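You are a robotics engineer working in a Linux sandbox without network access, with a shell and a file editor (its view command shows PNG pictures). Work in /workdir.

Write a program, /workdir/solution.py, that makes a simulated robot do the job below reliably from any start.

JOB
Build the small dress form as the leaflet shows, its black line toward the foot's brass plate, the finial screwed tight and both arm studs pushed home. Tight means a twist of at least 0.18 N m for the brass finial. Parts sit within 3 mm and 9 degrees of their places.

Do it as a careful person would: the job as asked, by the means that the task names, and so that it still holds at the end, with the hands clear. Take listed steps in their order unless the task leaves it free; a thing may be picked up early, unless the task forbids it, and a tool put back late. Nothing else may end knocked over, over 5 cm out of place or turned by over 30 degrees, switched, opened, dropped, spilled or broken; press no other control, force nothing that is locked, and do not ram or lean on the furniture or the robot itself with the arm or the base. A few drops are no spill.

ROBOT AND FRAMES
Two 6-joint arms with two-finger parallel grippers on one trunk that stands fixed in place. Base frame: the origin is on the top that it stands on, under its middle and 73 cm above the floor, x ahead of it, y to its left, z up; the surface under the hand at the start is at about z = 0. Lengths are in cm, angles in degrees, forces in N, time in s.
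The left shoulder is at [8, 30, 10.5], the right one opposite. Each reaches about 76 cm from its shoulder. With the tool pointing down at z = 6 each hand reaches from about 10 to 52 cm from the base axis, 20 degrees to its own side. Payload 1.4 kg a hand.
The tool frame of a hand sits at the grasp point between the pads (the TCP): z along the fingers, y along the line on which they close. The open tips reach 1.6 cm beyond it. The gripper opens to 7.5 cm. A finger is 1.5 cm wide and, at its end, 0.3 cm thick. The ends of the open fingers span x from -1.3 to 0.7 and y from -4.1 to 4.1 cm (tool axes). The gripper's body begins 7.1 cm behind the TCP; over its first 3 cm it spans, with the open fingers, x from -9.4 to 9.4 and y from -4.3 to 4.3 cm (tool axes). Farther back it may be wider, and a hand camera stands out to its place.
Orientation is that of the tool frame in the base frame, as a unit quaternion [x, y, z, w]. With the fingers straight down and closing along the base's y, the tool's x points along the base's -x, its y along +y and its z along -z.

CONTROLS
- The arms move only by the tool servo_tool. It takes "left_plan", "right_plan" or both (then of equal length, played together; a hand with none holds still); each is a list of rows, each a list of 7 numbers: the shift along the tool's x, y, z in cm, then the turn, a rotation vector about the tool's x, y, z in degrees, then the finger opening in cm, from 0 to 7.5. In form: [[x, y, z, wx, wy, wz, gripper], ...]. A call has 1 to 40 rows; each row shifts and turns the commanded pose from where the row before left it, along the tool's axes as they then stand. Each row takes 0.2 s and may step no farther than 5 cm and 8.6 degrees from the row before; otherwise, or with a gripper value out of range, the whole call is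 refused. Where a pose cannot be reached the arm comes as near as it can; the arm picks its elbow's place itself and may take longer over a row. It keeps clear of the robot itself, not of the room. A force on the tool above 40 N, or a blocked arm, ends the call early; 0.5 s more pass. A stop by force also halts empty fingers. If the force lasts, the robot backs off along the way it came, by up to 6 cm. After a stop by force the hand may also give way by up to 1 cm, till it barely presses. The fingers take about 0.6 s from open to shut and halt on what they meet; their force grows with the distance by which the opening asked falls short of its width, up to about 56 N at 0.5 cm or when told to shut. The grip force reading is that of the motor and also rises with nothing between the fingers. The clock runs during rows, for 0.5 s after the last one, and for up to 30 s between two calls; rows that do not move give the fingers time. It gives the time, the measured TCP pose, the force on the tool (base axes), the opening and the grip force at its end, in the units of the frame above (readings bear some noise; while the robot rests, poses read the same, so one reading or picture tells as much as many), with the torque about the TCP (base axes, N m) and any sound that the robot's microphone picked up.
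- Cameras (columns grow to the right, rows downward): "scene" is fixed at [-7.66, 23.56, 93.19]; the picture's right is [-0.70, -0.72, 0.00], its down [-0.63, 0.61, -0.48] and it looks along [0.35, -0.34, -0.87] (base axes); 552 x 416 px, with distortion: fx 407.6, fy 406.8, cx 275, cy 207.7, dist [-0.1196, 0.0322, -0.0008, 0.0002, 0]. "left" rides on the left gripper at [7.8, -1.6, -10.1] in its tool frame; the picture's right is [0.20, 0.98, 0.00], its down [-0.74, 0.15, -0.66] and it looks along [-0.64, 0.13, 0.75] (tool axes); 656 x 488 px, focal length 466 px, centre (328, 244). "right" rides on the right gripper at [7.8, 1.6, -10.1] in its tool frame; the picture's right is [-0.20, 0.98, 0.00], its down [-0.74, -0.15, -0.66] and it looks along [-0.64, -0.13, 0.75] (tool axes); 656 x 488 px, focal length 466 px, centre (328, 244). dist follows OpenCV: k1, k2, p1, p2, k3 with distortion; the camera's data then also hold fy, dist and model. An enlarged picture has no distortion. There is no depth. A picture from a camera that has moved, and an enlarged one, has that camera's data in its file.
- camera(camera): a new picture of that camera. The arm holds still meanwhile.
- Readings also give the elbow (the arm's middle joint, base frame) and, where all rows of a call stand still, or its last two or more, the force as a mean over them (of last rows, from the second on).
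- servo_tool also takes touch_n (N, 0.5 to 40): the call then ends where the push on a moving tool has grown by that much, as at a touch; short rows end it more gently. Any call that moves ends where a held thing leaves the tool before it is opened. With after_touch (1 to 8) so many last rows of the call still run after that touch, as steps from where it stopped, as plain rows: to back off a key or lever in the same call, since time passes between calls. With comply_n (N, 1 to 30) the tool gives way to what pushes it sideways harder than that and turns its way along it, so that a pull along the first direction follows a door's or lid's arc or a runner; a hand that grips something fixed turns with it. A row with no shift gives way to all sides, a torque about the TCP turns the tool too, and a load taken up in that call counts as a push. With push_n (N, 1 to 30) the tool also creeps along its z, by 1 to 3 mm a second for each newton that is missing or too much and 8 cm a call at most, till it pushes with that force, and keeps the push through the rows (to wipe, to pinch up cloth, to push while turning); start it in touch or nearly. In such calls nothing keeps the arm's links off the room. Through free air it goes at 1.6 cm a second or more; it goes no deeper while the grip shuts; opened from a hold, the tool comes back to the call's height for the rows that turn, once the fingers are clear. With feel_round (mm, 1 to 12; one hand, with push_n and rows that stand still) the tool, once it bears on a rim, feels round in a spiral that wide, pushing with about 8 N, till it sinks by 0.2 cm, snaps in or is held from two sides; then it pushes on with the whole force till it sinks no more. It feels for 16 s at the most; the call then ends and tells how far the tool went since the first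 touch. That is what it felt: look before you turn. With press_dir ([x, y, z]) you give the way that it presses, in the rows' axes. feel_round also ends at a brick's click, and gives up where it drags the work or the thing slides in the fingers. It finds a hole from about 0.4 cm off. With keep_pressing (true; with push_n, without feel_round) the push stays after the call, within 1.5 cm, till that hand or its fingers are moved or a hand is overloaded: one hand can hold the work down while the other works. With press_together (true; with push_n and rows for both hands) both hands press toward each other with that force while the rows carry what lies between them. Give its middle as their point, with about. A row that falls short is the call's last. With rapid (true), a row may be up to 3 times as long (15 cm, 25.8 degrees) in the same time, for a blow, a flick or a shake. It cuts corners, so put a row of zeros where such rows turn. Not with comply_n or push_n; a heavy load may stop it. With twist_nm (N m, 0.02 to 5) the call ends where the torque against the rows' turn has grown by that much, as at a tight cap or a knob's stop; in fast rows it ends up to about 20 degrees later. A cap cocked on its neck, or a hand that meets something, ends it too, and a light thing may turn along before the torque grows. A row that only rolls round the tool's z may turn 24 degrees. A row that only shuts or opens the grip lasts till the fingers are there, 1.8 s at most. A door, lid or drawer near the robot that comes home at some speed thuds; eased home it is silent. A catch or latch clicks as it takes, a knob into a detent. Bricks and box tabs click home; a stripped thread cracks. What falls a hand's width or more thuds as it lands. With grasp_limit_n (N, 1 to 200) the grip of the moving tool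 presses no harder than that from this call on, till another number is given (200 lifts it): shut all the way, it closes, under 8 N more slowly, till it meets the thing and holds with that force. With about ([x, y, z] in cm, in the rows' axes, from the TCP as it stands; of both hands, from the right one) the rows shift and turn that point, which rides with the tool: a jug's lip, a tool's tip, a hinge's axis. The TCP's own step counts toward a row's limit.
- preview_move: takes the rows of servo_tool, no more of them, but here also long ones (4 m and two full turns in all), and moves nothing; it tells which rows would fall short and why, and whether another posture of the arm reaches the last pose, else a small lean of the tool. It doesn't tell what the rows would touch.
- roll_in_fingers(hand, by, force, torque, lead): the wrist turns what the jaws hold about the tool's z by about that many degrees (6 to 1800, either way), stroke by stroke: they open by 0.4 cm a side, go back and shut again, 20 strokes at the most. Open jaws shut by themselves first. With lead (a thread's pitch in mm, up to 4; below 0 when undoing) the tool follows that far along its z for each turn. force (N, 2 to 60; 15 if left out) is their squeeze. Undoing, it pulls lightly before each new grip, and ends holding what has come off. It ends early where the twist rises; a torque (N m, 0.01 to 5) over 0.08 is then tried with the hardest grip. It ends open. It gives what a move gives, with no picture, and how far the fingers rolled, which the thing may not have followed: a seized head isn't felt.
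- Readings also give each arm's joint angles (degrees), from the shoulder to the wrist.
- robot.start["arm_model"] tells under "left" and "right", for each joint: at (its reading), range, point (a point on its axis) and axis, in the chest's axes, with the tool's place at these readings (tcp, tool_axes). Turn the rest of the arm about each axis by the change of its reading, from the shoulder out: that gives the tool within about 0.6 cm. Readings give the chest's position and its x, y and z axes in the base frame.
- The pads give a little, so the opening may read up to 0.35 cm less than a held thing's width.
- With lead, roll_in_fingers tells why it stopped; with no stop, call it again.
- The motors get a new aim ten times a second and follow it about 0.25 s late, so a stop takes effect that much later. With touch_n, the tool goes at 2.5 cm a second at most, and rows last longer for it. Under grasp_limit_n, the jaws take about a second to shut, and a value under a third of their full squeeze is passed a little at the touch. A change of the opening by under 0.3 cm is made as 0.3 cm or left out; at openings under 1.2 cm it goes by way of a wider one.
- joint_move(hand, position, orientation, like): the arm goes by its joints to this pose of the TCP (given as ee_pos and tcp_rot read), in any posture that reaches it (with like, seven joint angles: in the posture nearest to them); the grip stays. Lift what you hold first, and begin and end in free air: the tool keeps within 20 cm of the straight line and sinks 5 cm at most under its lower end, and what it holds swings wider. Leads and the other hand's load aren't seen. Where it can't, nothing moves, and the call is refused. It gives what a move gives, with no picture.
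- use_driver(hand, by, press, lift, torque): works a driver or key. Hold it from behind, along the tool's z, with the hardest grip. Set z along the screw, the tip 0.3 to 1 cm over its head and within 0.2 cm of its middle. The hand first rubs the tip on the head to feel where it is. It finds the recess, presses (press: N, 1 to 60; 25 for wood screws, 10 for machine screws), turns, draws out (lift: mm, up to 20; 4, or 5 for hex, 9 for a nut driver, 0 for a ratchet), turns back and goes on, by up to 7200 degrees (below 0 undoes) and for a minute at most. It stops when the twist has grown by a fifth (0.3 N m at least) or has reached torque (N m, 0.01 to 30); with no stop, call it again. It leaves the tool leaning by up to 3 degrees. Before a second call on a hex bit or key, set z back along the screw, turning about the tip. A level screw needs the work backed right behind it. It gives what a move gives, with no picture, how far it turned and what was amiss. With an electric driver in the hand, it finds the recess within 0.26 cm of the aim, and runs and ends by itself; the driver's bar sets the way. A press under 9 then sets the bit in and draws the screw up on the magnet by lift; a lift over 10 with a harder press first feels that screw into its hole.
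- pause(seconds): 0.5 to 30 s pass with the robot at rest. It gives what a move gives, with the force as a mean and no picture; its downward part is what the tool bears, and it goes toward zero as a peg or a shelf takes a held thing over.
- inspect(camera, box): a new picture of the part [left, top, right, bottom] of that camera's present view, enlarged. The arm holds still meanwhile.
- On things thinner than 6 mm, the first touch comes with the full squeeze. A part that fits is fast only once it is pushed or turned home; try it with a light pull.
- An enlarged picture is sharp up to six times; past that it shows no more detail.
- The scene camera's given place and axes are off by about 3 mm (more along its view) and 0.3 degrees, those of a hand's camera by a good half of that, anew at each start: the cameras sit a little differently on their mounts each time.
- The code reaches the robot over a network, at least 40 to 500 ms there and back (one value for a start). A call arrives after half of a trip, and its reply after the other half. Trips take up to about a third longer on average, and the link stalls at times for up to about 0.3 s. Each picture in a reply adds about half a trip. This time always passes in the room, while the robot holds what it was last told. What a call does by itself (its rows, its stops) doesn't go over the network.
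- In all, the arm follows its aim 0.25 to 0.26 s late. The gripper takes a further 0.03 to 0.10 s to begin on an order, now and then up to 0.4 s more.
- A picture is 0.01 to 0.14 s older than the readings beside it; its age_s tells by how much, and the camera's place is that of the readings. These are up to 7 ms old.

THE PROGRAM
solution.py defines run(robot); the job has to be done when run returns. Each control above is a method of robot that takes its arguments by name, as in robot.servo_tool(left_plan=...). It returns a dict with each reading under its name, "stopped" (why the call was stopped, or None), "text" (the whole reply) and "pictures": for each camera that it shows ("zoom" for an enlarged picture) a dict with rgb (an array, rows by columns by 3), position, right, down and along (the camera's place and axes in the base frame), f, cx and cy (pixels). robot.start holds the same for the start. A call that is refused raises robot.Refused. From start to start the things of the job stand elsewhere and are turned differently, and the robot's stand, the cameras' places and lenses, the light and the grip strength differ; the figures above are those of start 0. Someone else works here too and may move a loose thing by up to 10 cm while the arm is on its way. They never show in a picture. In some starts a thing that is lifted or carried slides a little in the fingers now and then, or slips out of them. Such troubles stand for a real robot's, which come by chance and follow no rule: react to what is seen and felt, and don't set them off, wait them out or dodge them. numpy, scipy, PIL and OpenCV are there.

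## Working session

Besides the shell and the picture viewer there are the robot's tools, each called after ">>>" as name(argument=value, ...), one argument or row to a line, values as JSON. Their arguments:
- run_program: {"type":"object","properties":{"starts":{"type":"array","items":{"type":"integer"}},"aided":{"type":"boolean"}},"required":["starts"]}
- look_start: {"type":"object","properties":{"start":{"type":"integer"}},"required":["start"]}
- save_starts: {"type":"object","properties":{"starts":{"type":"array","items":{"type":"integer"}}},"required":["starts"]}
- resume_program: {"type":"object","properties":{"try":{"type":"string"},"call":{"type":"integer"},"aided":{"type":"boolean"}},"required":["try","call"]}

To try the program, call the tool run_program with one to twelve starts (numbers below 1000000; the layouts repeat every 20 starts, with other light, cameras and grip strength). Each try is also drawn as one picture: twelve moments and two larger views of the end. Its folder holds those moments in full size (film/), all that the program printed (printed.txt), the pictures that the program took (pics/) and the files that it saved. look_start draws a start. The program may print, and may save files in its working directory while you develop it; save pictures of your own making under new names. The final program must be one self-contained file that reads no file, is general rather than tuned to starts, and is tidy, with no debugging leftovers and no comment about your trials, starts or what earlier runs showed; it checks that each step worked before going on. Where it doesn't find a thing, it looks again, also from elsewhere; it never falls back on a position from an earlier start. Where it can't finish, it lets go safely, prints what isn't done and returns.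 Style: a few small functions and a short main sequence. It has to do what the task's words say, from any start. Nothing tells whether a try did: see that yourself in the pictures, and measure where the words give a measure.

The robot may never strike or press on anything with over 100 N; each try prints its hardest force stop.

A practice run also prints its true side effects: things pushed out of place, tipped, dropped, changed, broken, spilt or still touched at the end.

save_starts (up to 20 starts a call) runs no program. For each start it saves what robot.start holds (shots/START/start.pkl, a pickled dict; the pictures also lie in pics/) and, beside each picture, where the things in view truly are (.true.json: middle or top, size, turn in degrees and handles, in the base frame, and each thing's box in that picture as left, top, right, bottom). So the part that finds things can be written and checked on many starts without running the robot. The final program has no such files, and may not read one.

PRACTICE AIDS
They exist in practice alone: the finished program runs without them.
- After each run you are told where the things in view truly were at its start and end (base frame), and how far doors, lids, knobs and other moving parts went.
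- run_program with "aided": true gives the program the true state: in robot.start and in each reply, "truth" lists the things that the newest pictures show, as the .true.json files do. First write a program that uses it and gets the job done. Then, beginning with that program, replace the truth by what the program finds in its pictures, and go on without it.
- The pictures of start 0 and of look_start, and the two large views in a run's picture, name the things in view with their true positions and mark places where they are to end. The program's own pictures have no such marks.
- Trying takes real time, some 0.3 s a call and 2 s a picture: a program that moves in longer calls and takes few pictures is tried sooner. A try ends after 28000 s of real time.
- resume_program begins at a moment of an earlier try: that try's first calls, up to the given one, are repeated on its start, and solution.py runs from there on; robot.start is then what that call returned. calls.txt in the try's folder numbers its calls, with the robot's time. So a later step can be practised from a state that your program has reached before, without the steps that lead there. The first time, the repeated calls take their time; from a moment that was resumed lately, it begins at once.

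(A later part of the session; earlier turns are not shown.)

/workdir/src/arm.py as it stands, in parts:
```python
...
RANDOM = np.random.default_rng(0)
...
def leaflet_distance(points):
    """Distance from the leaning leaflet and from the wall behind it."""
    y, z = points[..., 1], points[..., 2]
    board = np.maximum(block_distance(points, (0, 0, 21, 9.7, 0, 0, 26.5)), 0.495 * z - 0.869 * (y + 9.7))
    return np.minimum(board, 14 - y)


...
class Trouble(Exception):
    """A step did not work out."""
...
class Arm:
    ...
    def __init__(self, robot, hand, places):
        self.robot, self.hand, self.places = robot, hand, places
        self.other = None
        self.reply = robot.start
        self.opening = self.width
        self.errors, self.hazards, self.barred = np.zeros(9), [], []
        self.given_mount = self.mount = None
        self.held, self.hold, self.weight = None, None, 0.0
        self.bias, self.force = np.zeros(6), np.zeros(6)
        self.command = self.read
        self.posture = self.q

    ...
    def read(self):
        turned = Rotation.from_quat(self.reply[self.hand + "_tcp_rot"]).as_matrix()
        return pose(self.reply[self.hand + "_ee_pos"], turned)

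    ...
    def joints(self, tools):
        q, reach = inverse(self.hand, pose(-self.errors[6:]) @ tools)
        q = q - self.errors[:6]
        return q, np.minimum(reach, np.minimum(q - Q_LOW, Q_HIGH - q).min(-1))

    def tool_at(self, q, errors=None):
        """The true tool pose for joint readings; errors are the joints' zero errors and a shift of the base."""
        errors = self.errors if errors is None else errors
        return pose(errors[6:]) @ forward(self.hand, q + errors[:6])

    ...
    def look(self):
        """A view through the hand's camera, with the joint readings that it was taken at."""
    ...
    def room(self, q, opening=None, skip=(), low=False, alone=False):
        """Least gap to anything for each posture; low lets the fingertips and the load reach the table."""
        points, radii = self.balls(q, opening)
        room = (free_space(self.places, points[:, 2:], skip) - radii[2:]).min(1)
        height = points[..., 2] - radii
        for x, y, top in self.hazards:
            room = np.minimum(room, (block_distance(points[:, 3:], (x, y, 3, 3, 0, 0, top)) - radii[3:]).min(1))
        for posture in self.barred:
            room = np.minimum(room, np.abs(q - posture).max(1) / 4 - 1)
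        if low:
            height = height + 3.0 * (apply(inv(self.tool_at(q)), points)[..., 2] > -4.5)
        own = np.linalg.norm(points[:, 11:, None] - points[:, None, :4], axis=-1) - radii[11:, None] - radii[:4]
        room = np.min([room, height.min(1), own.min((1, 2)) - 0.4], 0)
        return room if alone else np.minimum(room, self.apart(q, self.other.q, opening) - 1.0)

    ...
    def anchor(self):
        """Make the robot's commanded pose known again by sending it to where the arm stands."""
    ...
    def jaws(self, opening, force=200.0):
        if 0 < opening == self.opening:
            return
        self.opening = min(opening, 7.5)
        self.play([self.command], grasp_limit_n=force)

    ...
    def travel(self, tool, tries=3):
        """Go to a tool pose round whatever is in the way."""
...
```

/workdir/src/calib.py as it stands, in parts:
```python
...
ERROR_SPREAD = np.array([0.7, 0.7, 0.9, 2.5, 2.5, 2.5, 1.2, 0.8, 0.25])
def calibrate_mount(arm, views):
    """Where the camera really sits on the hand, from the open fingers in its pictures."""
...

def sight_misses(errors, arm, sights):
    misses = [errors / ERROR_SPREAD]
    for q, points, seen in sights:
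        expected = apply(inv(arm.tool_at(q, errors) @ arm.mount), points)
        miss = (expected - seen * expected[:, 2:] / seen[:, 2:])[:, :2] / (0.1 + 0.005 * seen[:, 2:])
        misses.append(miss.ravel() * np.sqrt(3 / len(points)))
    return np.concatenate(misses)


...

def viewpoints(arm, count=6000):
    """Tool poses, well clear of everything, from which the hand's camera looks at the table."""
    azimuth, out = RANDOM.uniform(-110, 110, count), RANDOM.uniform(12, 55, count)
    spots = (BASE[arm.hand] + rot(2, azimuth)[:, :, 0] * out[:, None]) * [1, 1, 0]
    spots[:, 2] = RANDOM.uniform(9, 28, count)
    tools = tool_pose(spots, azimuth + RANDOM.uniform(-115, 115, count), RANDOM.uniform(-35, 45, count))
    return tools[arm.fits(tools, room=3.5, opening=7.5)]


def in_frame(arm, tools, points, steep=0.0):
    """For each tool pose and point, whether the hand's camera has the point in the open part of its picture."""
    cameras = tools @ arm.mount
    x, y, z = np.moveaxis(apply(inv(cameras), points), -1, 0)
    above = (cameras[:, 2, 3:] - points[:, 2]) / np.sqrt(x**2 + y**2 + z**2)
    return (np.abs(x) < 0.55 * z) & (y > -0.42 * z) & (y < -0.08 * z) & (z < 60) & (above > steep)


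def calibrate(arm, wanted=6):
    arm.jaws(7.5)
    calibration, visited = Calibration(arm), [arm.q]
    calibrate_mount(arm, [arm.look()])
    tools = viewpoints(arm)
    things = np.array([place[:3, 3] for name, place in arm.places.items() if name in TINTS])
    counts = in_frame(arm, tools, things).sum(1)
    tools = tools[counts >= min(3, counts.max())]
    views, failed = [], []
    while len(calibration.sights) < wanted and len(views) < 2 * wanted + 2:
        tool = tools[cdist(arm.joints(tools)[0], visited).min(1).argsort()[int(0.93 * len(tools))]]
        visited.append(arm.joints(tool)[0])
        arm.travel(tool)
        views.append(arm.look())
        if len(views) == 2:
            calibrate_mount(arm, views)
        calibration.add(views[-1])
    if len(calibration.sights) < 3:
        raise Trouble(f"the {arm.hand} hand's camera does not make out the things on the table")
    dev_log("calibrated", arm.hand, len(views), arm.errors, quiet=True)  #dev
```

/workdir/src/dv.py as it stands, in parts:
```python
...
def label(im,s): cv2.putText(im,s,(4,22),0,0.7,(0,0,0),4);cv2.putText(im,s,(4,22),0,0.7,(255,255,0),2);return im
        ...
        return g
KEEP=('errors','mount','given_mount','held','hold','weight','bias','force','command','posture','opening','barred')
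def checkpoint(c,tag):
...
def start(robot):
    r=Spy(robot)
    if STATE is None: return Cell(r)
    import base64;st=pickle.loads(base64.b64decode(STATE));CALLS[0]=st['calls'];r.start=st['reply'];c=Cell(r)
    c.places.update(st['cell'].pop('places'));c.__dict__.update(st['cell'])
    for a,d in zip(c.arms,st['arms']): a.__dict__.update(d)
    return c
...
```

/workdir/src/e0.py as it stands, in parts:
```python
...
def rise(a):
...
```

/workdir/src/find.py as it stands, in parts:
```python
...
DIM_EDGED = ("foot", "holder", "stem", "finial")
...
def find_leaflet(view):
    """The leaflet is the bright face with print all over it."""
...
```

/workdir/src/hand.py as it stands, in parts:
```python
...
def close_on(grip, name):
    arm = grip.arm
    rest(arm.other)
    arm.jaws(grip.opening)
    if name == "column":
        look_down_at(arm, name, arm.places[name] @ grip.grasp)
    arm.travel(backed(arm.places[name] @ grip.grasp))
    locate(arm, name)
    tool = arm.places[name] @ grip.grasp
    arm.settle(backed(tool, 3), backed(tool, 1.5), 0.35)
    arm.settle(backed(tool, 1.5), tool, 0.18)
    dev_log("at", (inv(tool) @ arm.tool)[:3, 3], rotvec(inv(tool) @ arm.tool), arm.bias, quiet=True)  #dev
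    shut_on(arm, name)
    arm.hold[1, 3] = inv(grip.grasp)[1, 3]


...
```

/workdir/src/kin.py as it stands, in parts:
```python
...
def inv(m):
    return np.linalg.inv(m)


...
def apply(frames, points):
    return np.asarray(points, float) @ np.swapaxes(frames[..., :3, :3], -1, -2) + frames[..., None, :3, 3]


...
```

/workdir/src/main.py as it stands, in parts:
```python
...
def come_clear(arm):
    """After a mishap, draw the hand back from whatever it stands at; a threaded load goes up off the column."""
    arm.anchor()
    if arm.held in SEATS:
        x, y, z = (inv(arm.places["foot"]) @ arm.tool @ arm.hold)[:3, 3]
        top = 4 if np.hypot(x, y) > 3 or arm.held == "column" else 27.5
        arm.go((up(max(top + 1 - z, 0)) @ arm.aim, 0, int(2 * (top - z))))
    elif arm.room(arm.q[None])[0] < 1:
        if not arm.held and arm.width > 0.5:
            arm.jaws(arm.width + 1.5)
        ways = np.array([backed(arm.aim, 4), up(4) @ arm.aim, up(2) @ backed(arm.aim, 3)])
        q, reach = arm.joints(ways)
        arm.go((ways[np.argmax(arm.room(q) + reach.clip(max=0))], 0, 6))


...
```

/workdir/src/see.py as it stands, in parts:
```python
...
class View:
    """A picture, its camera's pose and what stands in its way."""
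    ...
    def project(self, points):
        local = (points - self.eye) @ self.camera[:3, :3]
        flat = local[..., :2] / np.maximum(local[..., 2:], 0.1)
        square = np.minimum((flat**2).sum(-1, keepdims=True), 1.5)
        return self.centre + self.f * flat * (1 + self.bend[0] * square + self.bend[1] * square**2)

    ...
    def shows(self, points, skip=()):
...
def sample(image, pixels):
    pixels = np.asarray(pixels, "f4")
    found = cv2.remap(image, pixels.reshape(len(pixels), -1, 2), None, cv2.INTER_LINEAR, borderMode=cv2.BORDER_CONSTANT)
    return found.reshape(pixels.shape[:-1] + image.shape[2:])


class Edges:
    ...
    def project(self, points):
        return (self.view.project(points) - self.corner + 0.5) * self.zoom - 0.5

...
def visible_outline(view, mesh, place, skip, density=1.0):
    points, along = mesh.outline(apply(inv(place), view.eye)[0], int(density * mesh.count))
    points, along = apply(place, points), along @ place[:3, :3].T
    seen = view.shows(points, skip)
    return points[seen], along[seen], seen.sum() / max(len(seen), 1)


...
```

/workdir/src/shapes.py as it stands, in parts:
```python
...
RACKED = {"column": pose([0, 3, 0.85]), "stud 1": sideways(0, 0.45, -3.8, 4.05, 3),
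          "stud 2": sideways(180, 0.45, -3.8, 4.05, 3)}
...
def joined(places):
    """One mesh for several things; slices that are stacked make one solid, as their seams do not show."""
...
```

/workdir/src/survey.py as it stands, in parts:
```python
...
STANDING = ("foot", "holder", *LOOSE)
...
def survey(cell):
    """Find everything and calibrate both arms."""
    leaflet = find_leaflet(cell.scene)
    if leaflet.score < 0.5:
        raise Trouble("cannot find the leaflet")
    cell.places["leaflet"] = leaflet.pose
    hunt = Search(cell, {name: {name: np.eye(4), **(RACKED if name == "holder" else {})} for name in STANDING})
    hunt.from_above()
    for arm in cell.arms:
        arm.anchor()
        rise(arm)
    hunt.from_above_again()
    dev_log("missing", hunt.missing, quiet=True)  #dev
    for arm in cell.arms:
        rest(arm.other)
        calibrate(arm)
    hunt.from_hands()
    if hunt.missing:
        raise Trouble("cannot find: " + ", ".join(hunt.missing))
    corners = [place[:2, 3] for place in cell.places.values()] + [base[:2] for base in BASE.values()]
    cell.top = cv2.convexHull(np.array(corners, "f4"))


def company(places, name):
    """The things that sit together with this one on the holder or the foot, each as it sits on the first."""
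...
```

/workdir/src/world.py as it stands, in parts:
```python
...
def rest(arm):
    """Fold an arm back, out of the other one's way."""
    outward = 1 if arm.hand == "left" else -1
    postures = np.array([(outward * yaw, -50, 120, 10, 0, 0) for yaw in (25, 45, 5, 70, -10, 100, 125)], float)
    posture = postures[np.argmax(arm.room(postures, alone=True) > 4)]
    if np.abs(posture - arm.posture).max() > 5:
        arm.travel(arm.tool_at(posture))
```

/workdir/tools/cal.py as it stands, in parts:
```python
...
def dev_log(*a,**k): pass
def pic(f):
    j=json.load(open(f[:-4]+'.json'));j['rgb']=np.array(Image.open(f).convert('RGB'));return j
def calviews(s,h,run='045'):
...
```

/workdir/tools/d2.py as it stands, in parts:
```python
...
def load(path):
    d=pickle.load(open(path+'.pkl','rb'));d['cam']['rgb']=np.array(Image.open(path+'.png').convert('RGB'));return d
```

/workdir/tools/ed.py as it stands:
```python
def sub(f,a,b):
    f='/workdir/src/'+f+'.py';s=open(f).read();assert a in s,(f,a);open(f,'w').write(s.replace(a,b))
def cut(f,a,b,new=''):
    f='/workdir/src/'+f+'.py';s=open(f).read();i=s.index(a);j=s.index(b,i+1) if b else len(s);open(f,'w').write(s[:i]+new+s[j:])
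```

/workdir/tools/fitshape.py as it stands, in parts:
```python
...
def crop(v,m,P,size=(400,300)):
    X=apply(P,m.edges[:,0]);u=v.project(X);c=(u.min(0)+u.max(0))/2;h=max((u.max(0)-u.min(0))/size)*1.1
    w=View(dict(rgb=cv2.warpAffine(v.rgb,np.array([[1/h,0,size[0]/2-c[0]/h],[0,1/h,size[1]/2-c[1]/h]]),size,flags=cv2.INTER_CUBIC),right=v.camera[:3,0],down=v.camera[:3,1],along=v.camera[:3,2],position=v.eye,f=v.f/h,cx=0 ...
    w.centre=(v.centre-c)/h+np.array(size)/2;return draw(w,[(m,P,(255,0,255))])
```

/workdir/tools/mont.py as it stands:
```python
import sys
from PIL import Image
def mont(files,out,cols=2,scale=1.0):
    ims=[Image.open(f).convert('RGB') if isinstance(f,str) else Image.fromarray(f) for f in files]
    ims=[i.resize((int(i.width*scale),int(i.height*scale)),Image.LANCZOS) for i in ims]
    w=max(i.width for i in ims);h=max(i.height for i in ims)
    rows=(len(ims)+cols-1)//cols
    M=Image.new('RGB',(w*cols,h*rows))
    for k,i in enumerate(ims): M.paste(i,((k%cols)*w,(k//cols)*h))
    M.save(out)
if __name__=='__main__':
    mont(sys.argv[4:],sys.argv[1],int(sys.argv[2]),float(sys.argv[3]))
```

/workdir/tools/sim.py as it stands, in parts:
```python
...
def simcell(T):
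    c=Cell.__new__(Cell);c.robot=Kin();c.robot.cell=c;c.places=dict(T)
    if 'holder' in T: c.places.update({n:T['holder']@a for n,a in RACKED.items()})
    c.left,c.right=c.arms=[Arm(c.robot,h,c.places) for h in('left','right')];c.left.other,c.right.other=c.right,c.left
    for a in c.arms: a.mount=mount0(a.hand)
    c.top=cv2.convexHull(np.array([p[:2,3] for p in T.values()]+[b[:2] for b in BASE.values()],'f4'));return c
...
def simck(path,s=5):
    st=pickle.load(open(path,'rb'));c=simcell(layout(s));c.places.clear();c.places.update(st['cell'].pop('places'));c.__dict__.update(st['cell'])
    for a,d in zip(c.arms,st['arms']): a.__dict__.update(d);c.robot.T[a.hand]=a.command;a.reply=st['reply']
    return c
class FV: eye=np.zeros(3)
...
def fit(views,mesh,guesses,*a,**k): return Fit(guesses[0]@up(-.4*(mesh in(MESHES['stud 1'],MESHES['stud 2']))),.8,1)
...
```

View /workdir/v/a.png

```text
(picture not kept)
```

```bash
cd /workdir && python3 tools/mont.py v/a.png 3 0.9 runs/045_start49/t4scene.png runs/045_start49/t4left.png runs/045_start49/t4right.png; python3 -c "
import pickle;r=pickle.load(open('runs/045_start49/t4left.pkl','rb'))['r'];print({k:v for k,v in r.items() if k.startswith('left')}); print(pickle.load(open('runs/045_start49/t4left.pkl','rb'))['cam'])"
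```

```text
{}
{'position': array([-28.29,  66.75,  11.03]), 'right': array([-0.4855, -0.8673,  0.1101]), 'down': array([ 0.3848, -0.0989,  0.9176]), 'along': array([-0.785 ,  0.4879,  0.3818]), 'f': 466.3, 'cx': 328.0, 'cy': 244.0, 'age_s': 0.092}
```

View /workdir/v/a.png

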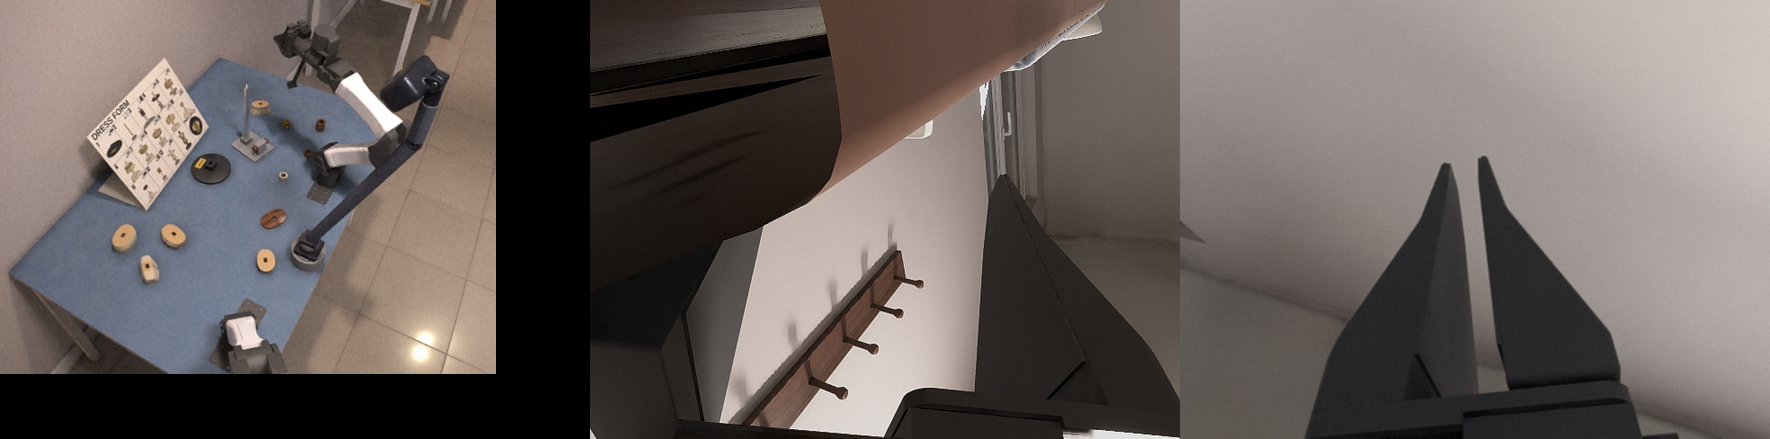

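```bash
cd /workdir && cat > /tmp/t.py <<'E'
exec(open('/workdir/tools/cal.py').read())
ims=[]
g=np.moveaxis(np.mgrid[95:-70:-.55,115:-115:-.62,0:1],0,-1)[:,:,0]
for s in range(20):
    v=View(pic(f'/workdir/shots/{s}/pics/000_scene.png'));im=sample(v.rgb,v.project(g)).copy()
    px=lambda x,y:(int((115-y)/.62),int((95-x)/.55))
    cv2.rectangle(im,px(-20,75),px(80,-75),(255,0,0),1)
    st=pickle.load(open(f'/workdir/shots/{s}/start.pkl','rb'));print(s,st['left_ee_pos'][:2],st['right_ee_pos'][:2],end='; ')
    ims.append(label(im,str(s)))
Image.fromarray(np.vstack([np.hstack(ims[k:k+5]) for k in range(0,20,5)])).save('/workdir/v/a.png')
E
timeout 300 python3 -u /tmp/t.py
```

```text
0 [39.66, 29.56] [19.06, -62.18]; 1 [39.73, 29.61] [39.63, -29.57]; 2 [39.6, 29.52] [38.79, -22.14]; 3 [39.67, 29.54] [39.6, -29.56]; 4 [39.67, 29.61] [19.16, -62.17]; 5 [39.73, 29.49] [39.69, -29.52]; 6 [39.61, 29.57] [39.67, -29.6]; 7 [39.59, 29.54] [39.8, -29.57]; 8 [39.66, 29.5] [38.75, -22.13]; 9 [39.36, 29.58] [19.53, -62.38]; 10 [39.61, 29.54] [29.74, -24.37]; 11 [39.78, 29.54] [39.72, -29.77]; 12 [39.33, 29.53] [39.7, -29.55]; 13 [39.58, 29.55] [39.76, -30.17]; 14 [39.62, 29.54] [39.78, -29.53]; 15 [39.74, 29.5] [39.87, -29.74]; 16 [39.84, 29.52] [16.33, -54.09]; 17 [39.27, 29.58] [39.75, -29.89]; 18 [39.64, 29.54] [39.31, -29.55]; 19 [39.66, 29.47] [39.25, -29.73]; 
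```

View /workdir/v/a.png

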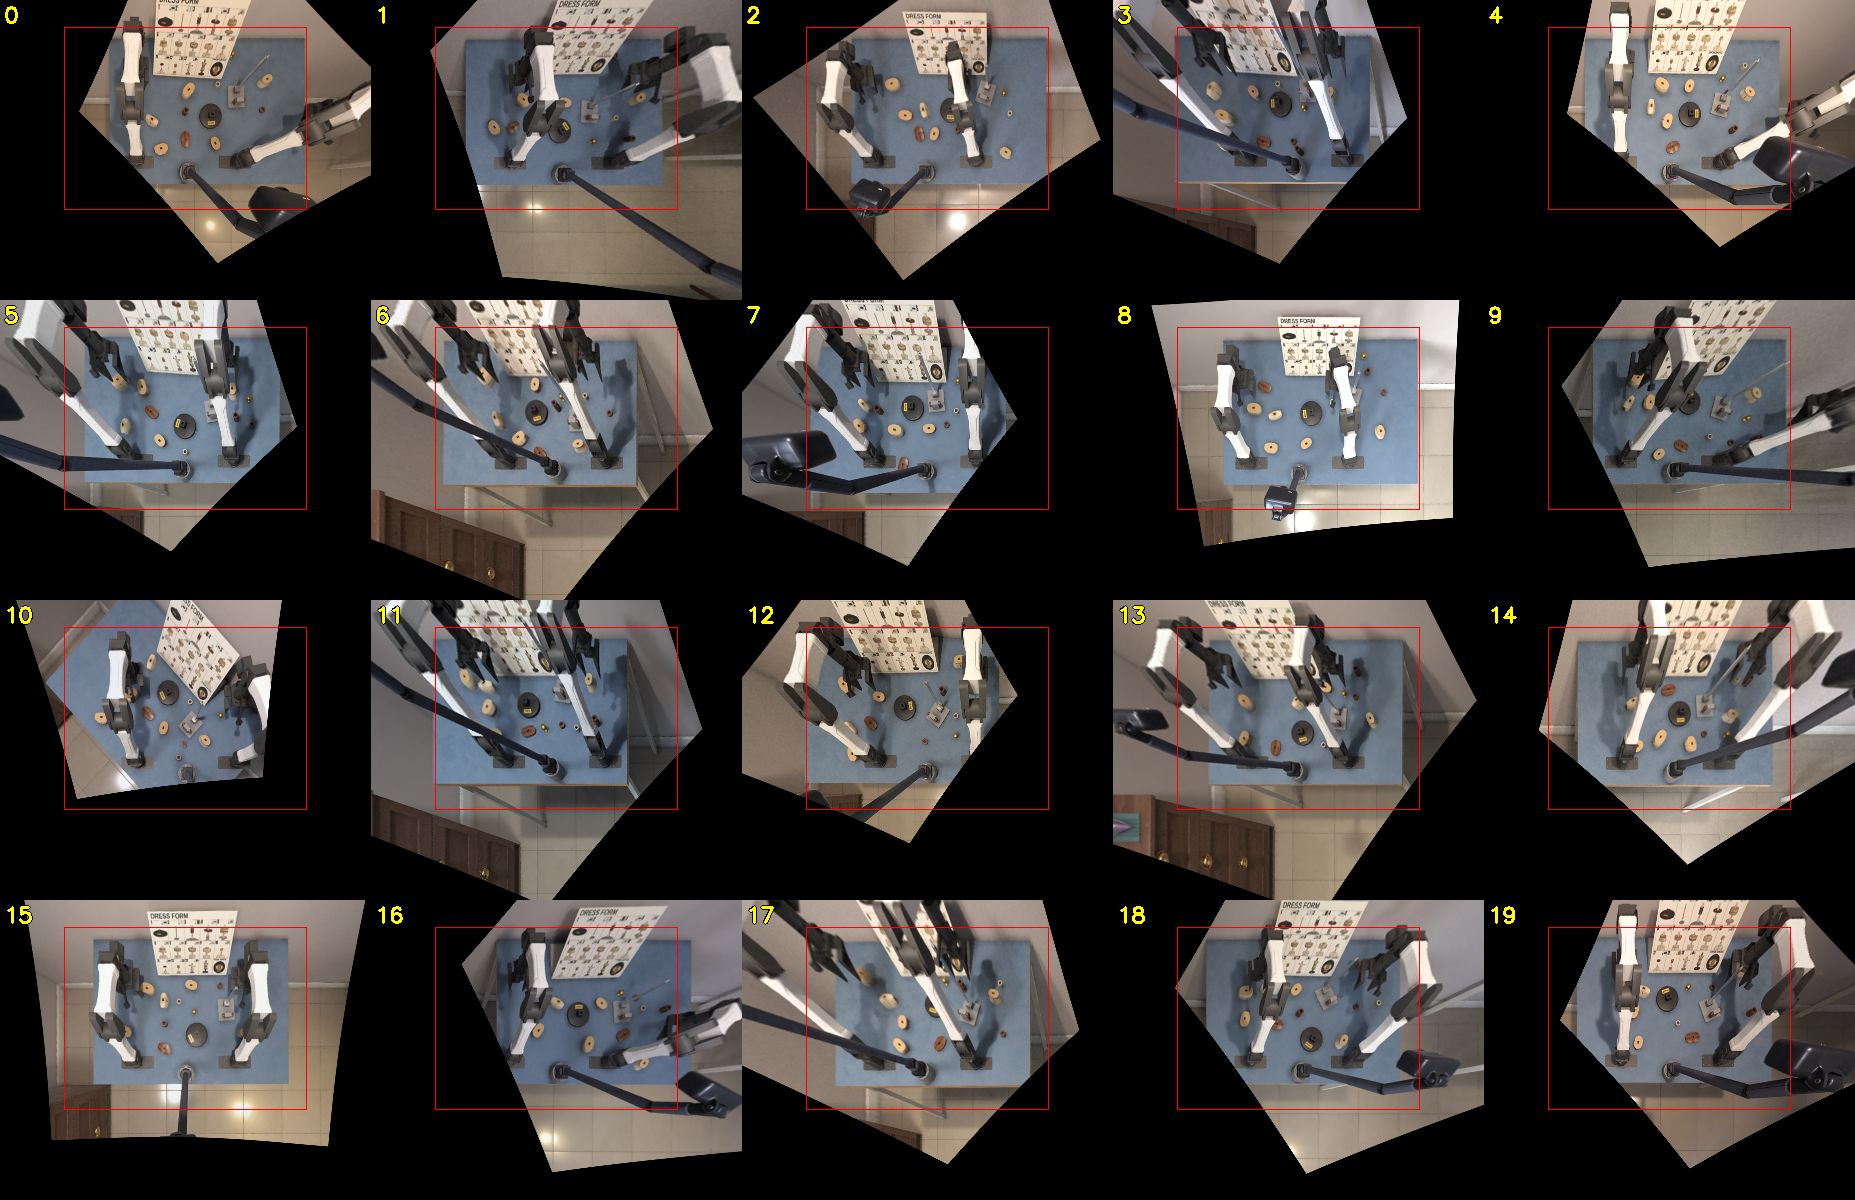

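```bash
cd /workdir && python3 - <<'E'
exec(open('tools/ed.py').read())
sub('arm','"""Distance from the leaning leaflet and from the wall behind it."""','"""Distance from the leaning leaflet, from the wall behind it and from the far side of the aisle along the table."""')
sub('arm','return np.minimum(board, 14 - y)','return np.min([board, 14 - y, y + 87], 0)')
sub('arm','self.errors, self.hazards, self.barred = np.zeros(9), [], []','self.errors, self.doubt, self.hazards, self.barred = np.zeros(9), 2.5, [], []')
sub('arm','room = np.min([room, height.min(1), own.min((1, 2)) - 0.4], 0)','room = np.minimum(np.minimum(room, height.min(1)) - self.doubt, own.min((1, 2)) - 0.4)')
cut('calib','def sight_misses','def viewpoints','''def sights_in(arm, view, covariance):
    """For each thing that a view shows well: the joint readings, points on the thing and where the camera has them."""
    view.camera = arm.tool_at(view.q) @ arm.mount
    maybe = [arm.errors, *RANDOM.multivariate_normal(arm.errors, covariance, 2 + int(np.trace(covariance)))]
    moves = np.array([view.camera @ inv(arm.tool_at(view.q, errors) @ arm.mount) for errors in maybe])
    for name in STANDING:
        place = arm.places.get(name)
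        if name in arm.places and view.shows(apply(moves, place[:3, 3] + [0, 0, 1])[:, 0], (name, *RACKED)).any():
            group = company(arm.places, name)
            found = fit([view], joined(group), moves @ place, 2.5, (0.8, 0.8, 0.8, 2, 2, 4), group, detail=8)
            if found.score + 0.1 * (name in DIM_EDGED) > 0.55 and found.seen > 0.5:
                points = visible_outline(view, joined(group), found.pose, group, 0.1)[0]
                yield view.q, apply(place @ inv(found.pose), points), apply(inv(view.camera), points)


def sight_miss(arm, errors, q, points, seen):
    expected = apply(inv(arm.tool_at(q, errors) @ arm.mount), points)
    miss = (expected - seen * expected[:, 2:] / seen[:, 2:])[:, :2] / (0.1 + 0.005 * seen[:, 2:])
    return miss.ravel() / np.sqrt(len(points))


def solve_errors(arm, sights):
    """Set the arm's errors to what most sights agree on; returns their covariance and the sights that agree."""
    def misses(errors, leeway):
        each = [sight_miss(arm, errors, *sight) for sight in sights]
        return np.concatenate([errors / ERROR_SPREAD] + [miss / (1 + miss @ miss / leeway**2)**0.4 for miss in each])

    for leeway in (10, 3):
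        solution = least_squares(misses, arm.errors, args=(leeway,), ftol=1e-4)
        arm.errors = solution.x
    agreeing = [sight for sight in sights if np.linalg.norm(sight_miss(arm, arm.errors, *sight)) < 3]
    return inv(solution.jac.T @ solution.jac), agreeing


''')
sub('calib','room=3.5, opening=7.5','room=3, opening=7.5')
cut('calib','def calibrate(arm',None,'''def calibrate(arm):
    """Find an arm's joint errors from hand pictures of the things at their known places."""
    arm.jaws(7.5)
    calibrate_mount(arm, [arm.look()])
    tools = viewpoints(arm, 20000)
    things = np.array([arm.places[name][:3, 3] for name in STANDING if name in arm.places])
    counts = in_frame(arm, tools, things, steep=0.5).sum(1)
    tools = tools[counts >= min(2, counts.max())]
    visited, views, sights, covariance = [arm.q], [], [], np.diag(ERROR_SPREAD**2)
    for _ in range(16):
        tool = tools[cdist(arm.joints(tools)[0], visited).min(1).argsort()[int(0.96 * len(tools))]]
        visited.append(arm.joints(tool)[0])
        with suppress(OutOfReach):
            arm.travel(tool)
        views.append(arm.look())
        if len(views) == 2:
            calibrate_mount(arm, views)
        sights += sights_in(arm, views[-1], covariance)
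        covariance, agreeing = solve_errors(arm, sights)
        dev_log("sight", arm.hand, len(sights), len(agreeing), arm.errors)  #dev
        if len(agreeing) >= 14 and len({tuple(sight[0]) for sight in agreeing}) >= 7:
            break
    if len(agreeing) < 6:
        raise Trouble(f"the {arm.hand} hand's camera does not make out the things on the table")
    arm.doubt = 0.0
''')
sub('survey','''        rest(arm.other)
        calibrate(arm)
''','''        if arm.doubt:
            rest(arm.other)
            calibrate(arm)
''')
sub('survey','''    leaflet = find_leaflet(cell.scene)
    if leaflet.score < 0.5:
        raise Trouble("cannot find the leaflet")
    cell.places["leaflet"] = leaflet.pose
''','''    if "leaflet" not in cell.places:
        leaflet = find_leaflet(cell.scene)
        if leaflet.score < 0.5:
            raise Trouble("cannot find the leaflet")
        cell.places["leaflet"] = leaflet.pose
''')
sub('survey','''        arm.anchor()
        rise(arm)
''','''        if arm.mount is None and arm.width > 7:
            arm.anchor()
            rise(arm)
''')
sub('dv',"'opening','barred')","'opening','barred','doubt')")
sub('dv',"a.__dict__.update(d)\n    return c","a.doubt=0;a.__dict__.update(d)\n    return c")
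E
sed -i 's/for a in c.arms: a.mount=mount0(a.hand)/for a in c.arms: a.mount=mount0(a.hand);a.doubt=0/' tools/sim.py
cat > /tmp/t.py <<'E'
import sys
exec(open('/workdir/tools/cal.py').read())
for s in map(int,sys.argv[1:]):
  for h in ('left','right'):
    t=time.time();c,a,V=calviews(s,h);S=[];cov=np.diag(ERROR_SPREAD**2);o=[]
    for v in V[:9]:
        S+=sights_in(a,v,cov);cov,ag=solve_errors(a,S);o.append(f'{len(ag)}/{len(S)}')
    print(s,h,*o,a.errors,'rms %.2f'%np.sqrt(np.mean([(sight_miss(a,a.errors,*x)**2).sum() for x in ag])),round(time.time()-t))
E
export OMP_NUM_THREADS=1 OPENBLAS_NUM_THREADS=1; (timeout 550 python3 -u /tmp/t.py 49 40 44 42 > /tmp/a.txt 2>&1 & timeout 550 python3 -u /tmp/t.py 50 51 45 48 > /tmp/b.txt 2>&1; wait); cat /tmp/a.txt /tmp/b.txt
```

```text
49 left 0/0 5/5 8/8 10/10 13/13 15/15 21/21 24/24 27/27 [-1.02  0.09 -0.42 -3.58 -3.8   4.22 -1.39 -1.54  0.04] rms 0.68 6
49 right 3/3 5/5 7/7 9/9 11/11 14/14 16/16 [ 0.09 -0.03  0.53  3.22  0.74  3.22  1.95 -1.38 -0.15] rms 0.63 3
40 left 9/9 14/14 19/19 23/23 28/28 28/28 32/32 39/39 [-0.66  0.11  0.05 -0.34 -2.22 -1.89  0.14 -0.37 -0.05] rms 0.63 7
40 right 8/8 13/13 17/17 21/21 25/25 27/27 32/32 36/36 [ 0.11 -0.24  0.4   2.32 -0.1  -0.49  1.13 -0.2  -0.14] rms 0.81 6
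44 left 0/0 5/5 11/11 18/18 24/24 29/29 [ 0.24  0.89  0.11 -0.84  0.1   3.16 -0.21  1.06  0.07] rms 1.06 4
44 right 4/4 8/8 14/14 18/18 21/21 24/24 27/27 30/30 33/33 [ 0.71 -0.02  0.66  2.82  3.42 -0.7   1.45  1.47 -0.07] rms 0.77 5
42 left 0/0 5/5 11/11 14/14 19/19 21/21 26/26 31/31 34/34 [ 0.51  0.45 -0.14 -1.32  1.49 -5.35 -0.41  1.4   0.01] rms 0.74 6
42 right 3/3 7/7 [-0.09  0.11  0.16  0.18 -0.63  0.89  0.14  0.35 -0.02] rms 0.32 2
50 left 0/0 5/5 10/10 15/16 19/20 22/23 28/29 34/35 41/42 [ 0.59  0.17  0.21 -0.94  1.93 -3.79  0.12  0.37  0.03] rms 0.83 7
50 right 4/4 9/9 12/12 18/18 24/24 26/26 34/34 42/42 48/48 [ 0.51  0.38 -0.06 -0.03  1.5  -2.61  0.57 -0.06  0.15] rms 1.11 8
51 left 1/1 7/7 10/10 12/12 15/15 [ 0.36  0.64  0.78  4.18  0.4   2.95  1.8  -0.09 -0.1 ] rms 0.83 3
51 right 4/4 6/6 11/11 20/20 27/27 29/29 31/31 37/37 [-0.69  0.58  0.38  1.68 -4.64  1.91  0.93 -1.02 -0.05] rms 0.60 6
45 left 0/0 2/2 5/5 9/9 13/13 17/17 [-0.23  0.87  0.14  0.99  0.55  0.02  1.58 -0.04 -0.02] rms 0.89 3
45 right 4/4 8/8 10/10 [-0.09  0.43  0.05  0.77 -0.34  1.84  1.59 -0.64 -0.01] rms 0.50 2
48 left 0/0 4/4 8/8 11/11 [-0.16  0.38 -0.1   1.28  0.99  2.54  1.95 -0.23  0.04] rms 0.59 3
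48 right 4/4 7/7 10/10 [-0.17  0.13  0.34 -0.1   0.87  2.7   1.39 -0.29 -0.06] rms 0.67 2
```

```bash
cd /workdir; for s in 40 41 42 43 44 45 46 47 48 50; do echo "== $s: $(grep -E '^finial on' runs/045_start$s/log.txt | head -12| sed 's/finial on //; s/  */ /g' | tr '\n' ' ')"; done; grep -n -A32 'CK took finial' runs/045_start48/log.txt | cut -c1-150 | head -44; grep -B6 'CK took finial' runs/045_start48/log.txt | head -7
```

```text
== 40: [ 0.54 -0.04 0.14] [0.62 0.01 0.15] [ 0.62 -0.12 0.15] [ 0.46 -0.22 0.14] [ 0.55 -0.18 0.14] [0.65 0.01 0.14] [ 0.46 -0.22 0.14] [ 0.49 -0.22 0.15] [ 0.04 0.02 -0.46] 
== 41: [0.15 0.23 0.14] [0.05 0.45 0.13] [0.14 0.19 0.14] [0.16 0.38 0.14] [0.08 0.39 0.11] [0.18 0.18 0.13] [0.2 0.35 0.12] [0.03 0.4 0.11] [ 0.06 0.12 -0.51] 
== 42: [ 0.03 0.01 -0.43] 
== 43: [-0.03 -0.44 0.07] [-0.25 -0.42 0.06] [-0.09 -0.47 0.06] [-0.2 -0.15 0.06] [-0.13 -0.47 0.06] [-0.19 -0.44 0.06] [-0.08 -0.43 0.07] [-0.16 -0.46 0.07] [-0.21 -0.55 0.08] [-0.26 -0.35 0.09] [-0.05 -0.43 0.08] [-0.02 0.03 -0.43] 
== 44: [ 0.41 -0.25 0.1 ] [ 0.56 -0.16 0.11] [ 0.62 -0.17 0.12] [ 0.02 -0.05 -0.47] 
== 45: [ 0. -0.01 -0.45] 
== 46: [0.38 0.15 0.16] [ 0.03 -0.02 -0.43] 
== 47: [ 0.07 -0.01 -0.4 ] 
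== 48: [-0.51 0.04 0.14] [-0.71 0.1 0.13] [-0.56 0.04 0.15] [-0.62 0.12 0.15] [-0.66 0.04 0.13] [-0.72 -0.01 0.13] [-0.69 -0.06 0.15] [-0.7 0. 0.13] [-0.48 0.08 0.14] [-0.56 0.09 0.14] [-0.68 -0.07 0.14] [-0.65 0.12 0.14] 
== 50: [0.04 0.36 0.1 ] [0.01 0.43 0.12] [-0.06 0.44 0.1 ] [0.02 0.51 0.09] [0.02 0.42 0.11] [-0.19 0.57 0.09] [-0.13 0.42 0.1 ] [-0.07 0.36 0.11] [-0.06 -0. -0.45] 
441:CK took finial 908 1603.00
442-vantage left foot 3.03 [  -7.16  -25.35  122.67   30.95   74.89 -102.81]
443-  tri 97 finial 0.69 0.85 [ 0.02  0.05  0.34  1.32 -1.38  0.01]
444-  tri 98 finial 0.54 0.69 [-0.04 -0.22 -0.22  0.86 -0.73 -0.02]
445-  tri 99 column 0.63 0.40 [ 0.21 -0.18 -0.01  0.64  0.84 -0.49]
446-  tri 100 column 0.56 0.52 [ 0.47 -0.57 -0.36 -0.27  1.27  0.15]
447-   settle 0.02 0.72
448-   settle 0.11 0.33
449-   settle 0.03 0.26
450-  tri 101 finial 0.66 0.84 [ 0.    0.    0.11  0.45 -1.92 -0.07]
451-  tri 102 finial 0.54 0.56 [-0.11 -0.09 -0.17  0.37 -0.33  0.02]
452-  tri 103 column 0.67 0.49 [ 0.11  0.29 -0.   -0.62  1.05 -0.09]
453-  tri 104 column 0.53 0.51 [ 0.51 -0.06 -0.37 -1.39  1.15 -0.17]
454-finial on [-0.51  0.04  0.14]
455-  tri 105 finial 0.70 0.85 [-0.03 -0.07  0.02  0.53 -0.96 -0.01]
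456-  tri 106 finial 0.46 0.74 [-0.17 -0.01 -0.23  0.41 -0.19  0.03]
457-  tri 107 column 0.62 0.48 [ 0.36 -0.35  0.04  0.69  1.43  0.13]
458-  tri 108 column 0.54 0.50 [ 0.6  -0.56 -0.19 -0.37  1.23  0.25]
459-   settle 0.05 0.27
460-  tri 109 finial 0.68 0.84 [ 0.02  0.04  0.01  0.19 -1.32 -0.05]
461-  tri 110 finial 0.52 0.56 [ 0.04 -0.34 -0.33  0.08 -0.23  0.03]
462-  tri 111 column 0.66 0.49 [ 0.39  0.4  -0.04 -0.61  1.21 -0.08]
463-  tri 112 column 0.53 0.53 [ 0.61  0.24 -0.2  -1.6   1.53 -0.05]
464-finial on [-0.71  0.1   0.13]
465-  tri 113 finial 0.70 0.85 [ 0.   -0.05  0.01  0.42 -0.33 -0.01]
466-  tri 114 finial 0.51 0.68 [-0.1  -0.1  -0.29  0.09  0.33  0.06]
467-  tri 115 column 0.63 0.48 [ 0.34 -0.35  0.05  0.57  1.41 -0.33]
468-  tri 116 column 0.55 0.51 [ 0.57 -0.57 -0.17 -0.03  1.28  0.03]
469-   settle 0.12 0.32
470-   settle 0.06 0.27
471-  tri 117 finial 0.67 0.84 [-0.05  0.06 -0.02  0.15 -0.82 -0.01]
472-  tri 118 finial 0.55 0.56 [ 0.06 -0.26 -0.3   0.11  0.2   0.03]
473-  tri 119 column 0.65 0.50 [ 0.28  0.38 -0.04 -0.45  1.22 -0.22]
--
539:CK took finial 1080 1889.90
540-vantage left foot 3.09 [ -4.64 -23.12 118.21  42.32  77.67 -80.96]
541-  tri 165 finial 0.68 0.85 [-0.02  0.04  0.03  0.03 -0.18  0.02]
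542-  tri 166 finial 0.47 0.78 [ 0.09 -0.38 -0.42 -0.23 -0.23  0.05]
543-  tri 167 column 0.64 0.39 [ 0.25 -0.15  0.    0.57  0.96 -0.35]
544-  tri 168 column 0.54 0.52 [ 0.48 -0.64 -0.31  0.    1.71 -0.19]
545-   settle 0.15 0.76
546-   settle 0.08 0.26
547-  tri 169 finial 0.66 0.85 [ 0.09 -0.03 -0.02 -0.05 -0.7  -0.02]
548-  tri 170 finial 0.50 0.73 [ 0.04 -0.28 -0.29  0.43  0.37  0.05]
   settle 0.58 0.57
   settle 0.28 0.51
   settle 0.07 0.31
at [ 0.06  0.   -0.03] [-0.15  0.27 -0.01] [ 0.3   0.96 -0.77 -0.54  0.7   0.23]
shut finial 2.48
hold 96 finial 0.65 0.85 2.48 [-0.05 -0.03  0.06] [-0.11 -0.11  0.  ]
CK took finial 908 1603.00
```

```bash
cd /workdir && cat > tools/crop.py <<'E'
import sys,numpy as np
from PIL import Image
# crop.py out cols size half files... : crops round the magenta overlay
out,cols,size,half=sys.argv[1],*map(int,sys.argv[2:5]);ims=[]
for f in sys.argv[5:]:
    im=Image.open(f).convert('RGB');a=np.array(im).astype(int);m=np.argwhere((a[...,0]-a[...,1]>70)&(a[...,2]-a[...,1]>70))
    y,x=(m.min(0)+m.max(0))/2 if len(m) else (244,328)
    c=im.crop((x-half,y-half,x+half,y+half)).resize((size,size),Image.LANCZOS);c.paste(im.crop((0,0,200,28)),(0,0));ims.append(np.array(c))
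ims+=[0*ims[0]]*(-len(ims)%cols)
Image.fromarray(np.vstack([np.hstack(ims[k:k+cols]) for k in range(0,len(ims),cols)])).save(out)
E
python3 tools/crop.py v/a.png 4 400 130 runs/045_start48/f{099,100,103,104}.jpg runs/045_start43/f$(grep -B2 -m1 'finial on' runs/045_start43/log.txt | head -1 | awk '{printf "%03d",$2}').jpg  runs/045_start43/f$(grep -B1 -m1 'finial on' runs/045_start43/log.txt | head -1 | awk '{printf "%03d",$2}').jpg runs/045_start42/f$(grep -B2 -m1 'finial on' runs/045_start42/log.txt | head -1 | awk '{printf "%03d",$2}').jpg runs/045_start42/f$(grep -B1 -m1 'finial on' runs/045_start42/log.txt | head -1 | awk '{printf "%03d",$2}').jpg; grep -n -i -A3 '"column"\|"finial"' src/shapes.py | head -30
```

```text
7:ROUND = ("stem", "neck", "neck plate", "finial")
8-LOOSE = (*SLICES, *ROUND)
9-STUDS = ("stud 1", "stud 2")
10-SQUARE, OVAL = 200, 2.33
--
93:RACKED = {"column": pose([0, 3, 0.85]), "stud 1": sideways(0, 0.45, -3.8, 4.05, 3),
94-          "stud 2": sideways(180, 0.45, -3.8, 4.05, 3)}
95:SEATS = {"column": 1.4, "stem": 3.8, "hem plate": 7.6, "hip": 8.4, "waist": 12.0, "rib": 15.2, "bust": 17.2,
96:         "shoulder": 19.8, "neck": 23.2, "neck plate": 24.9, "finial": 25.7}
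97-HOLE = turned([(0, 0.4), (0.01, 0.4)])
98-SHAPES = {
99-    "foot": [turned([(0, 6.75), (1.1, 6.75), (1.4, 5.9)]), box(0, 0, 1.7, 1.5, 1.4, 3.35, SLOT),
--
102:    "column": [box(0, 0, 0.7, 0.5, 0, 2), turned([(2, 1.4), (2.4, 1.4)]), box(0, 0, 0.7, 0.5, 2.4, 24),
103-               turned([(24, 0.3), (25.1, 0.3), (25.3, 0.17)])],
104-    "stem": [turned([(0, 1.65), (0.58, 1.65), (0.83, 1.4), (1.5, 1.67), (1.9, 1.67), (3, 1.34), (3.27, 1.65),
105-                     (3.8, 1.65)], BORE)],
--
115:    "finial": [turned([(0, 1.23), (0.28, 1.23), (0.7, 0.78), (1.3, 1.32), (2.08, 1.32), (2.3, 1.13), (2.7, 0.34)])],
116-    "stud": [turned([(1.6, 1.03), (2.65, 1.03), (2.8, 0.8)]), turned([(0, 0.35), (1.6, 0.35)])],
117-}
118-SHAPES["leaflet"] = [box(0, 15.25, 21, 15.25, -0.3, 0) @ rot(0, 60).T + [0, -9.6, 0.15]]
```

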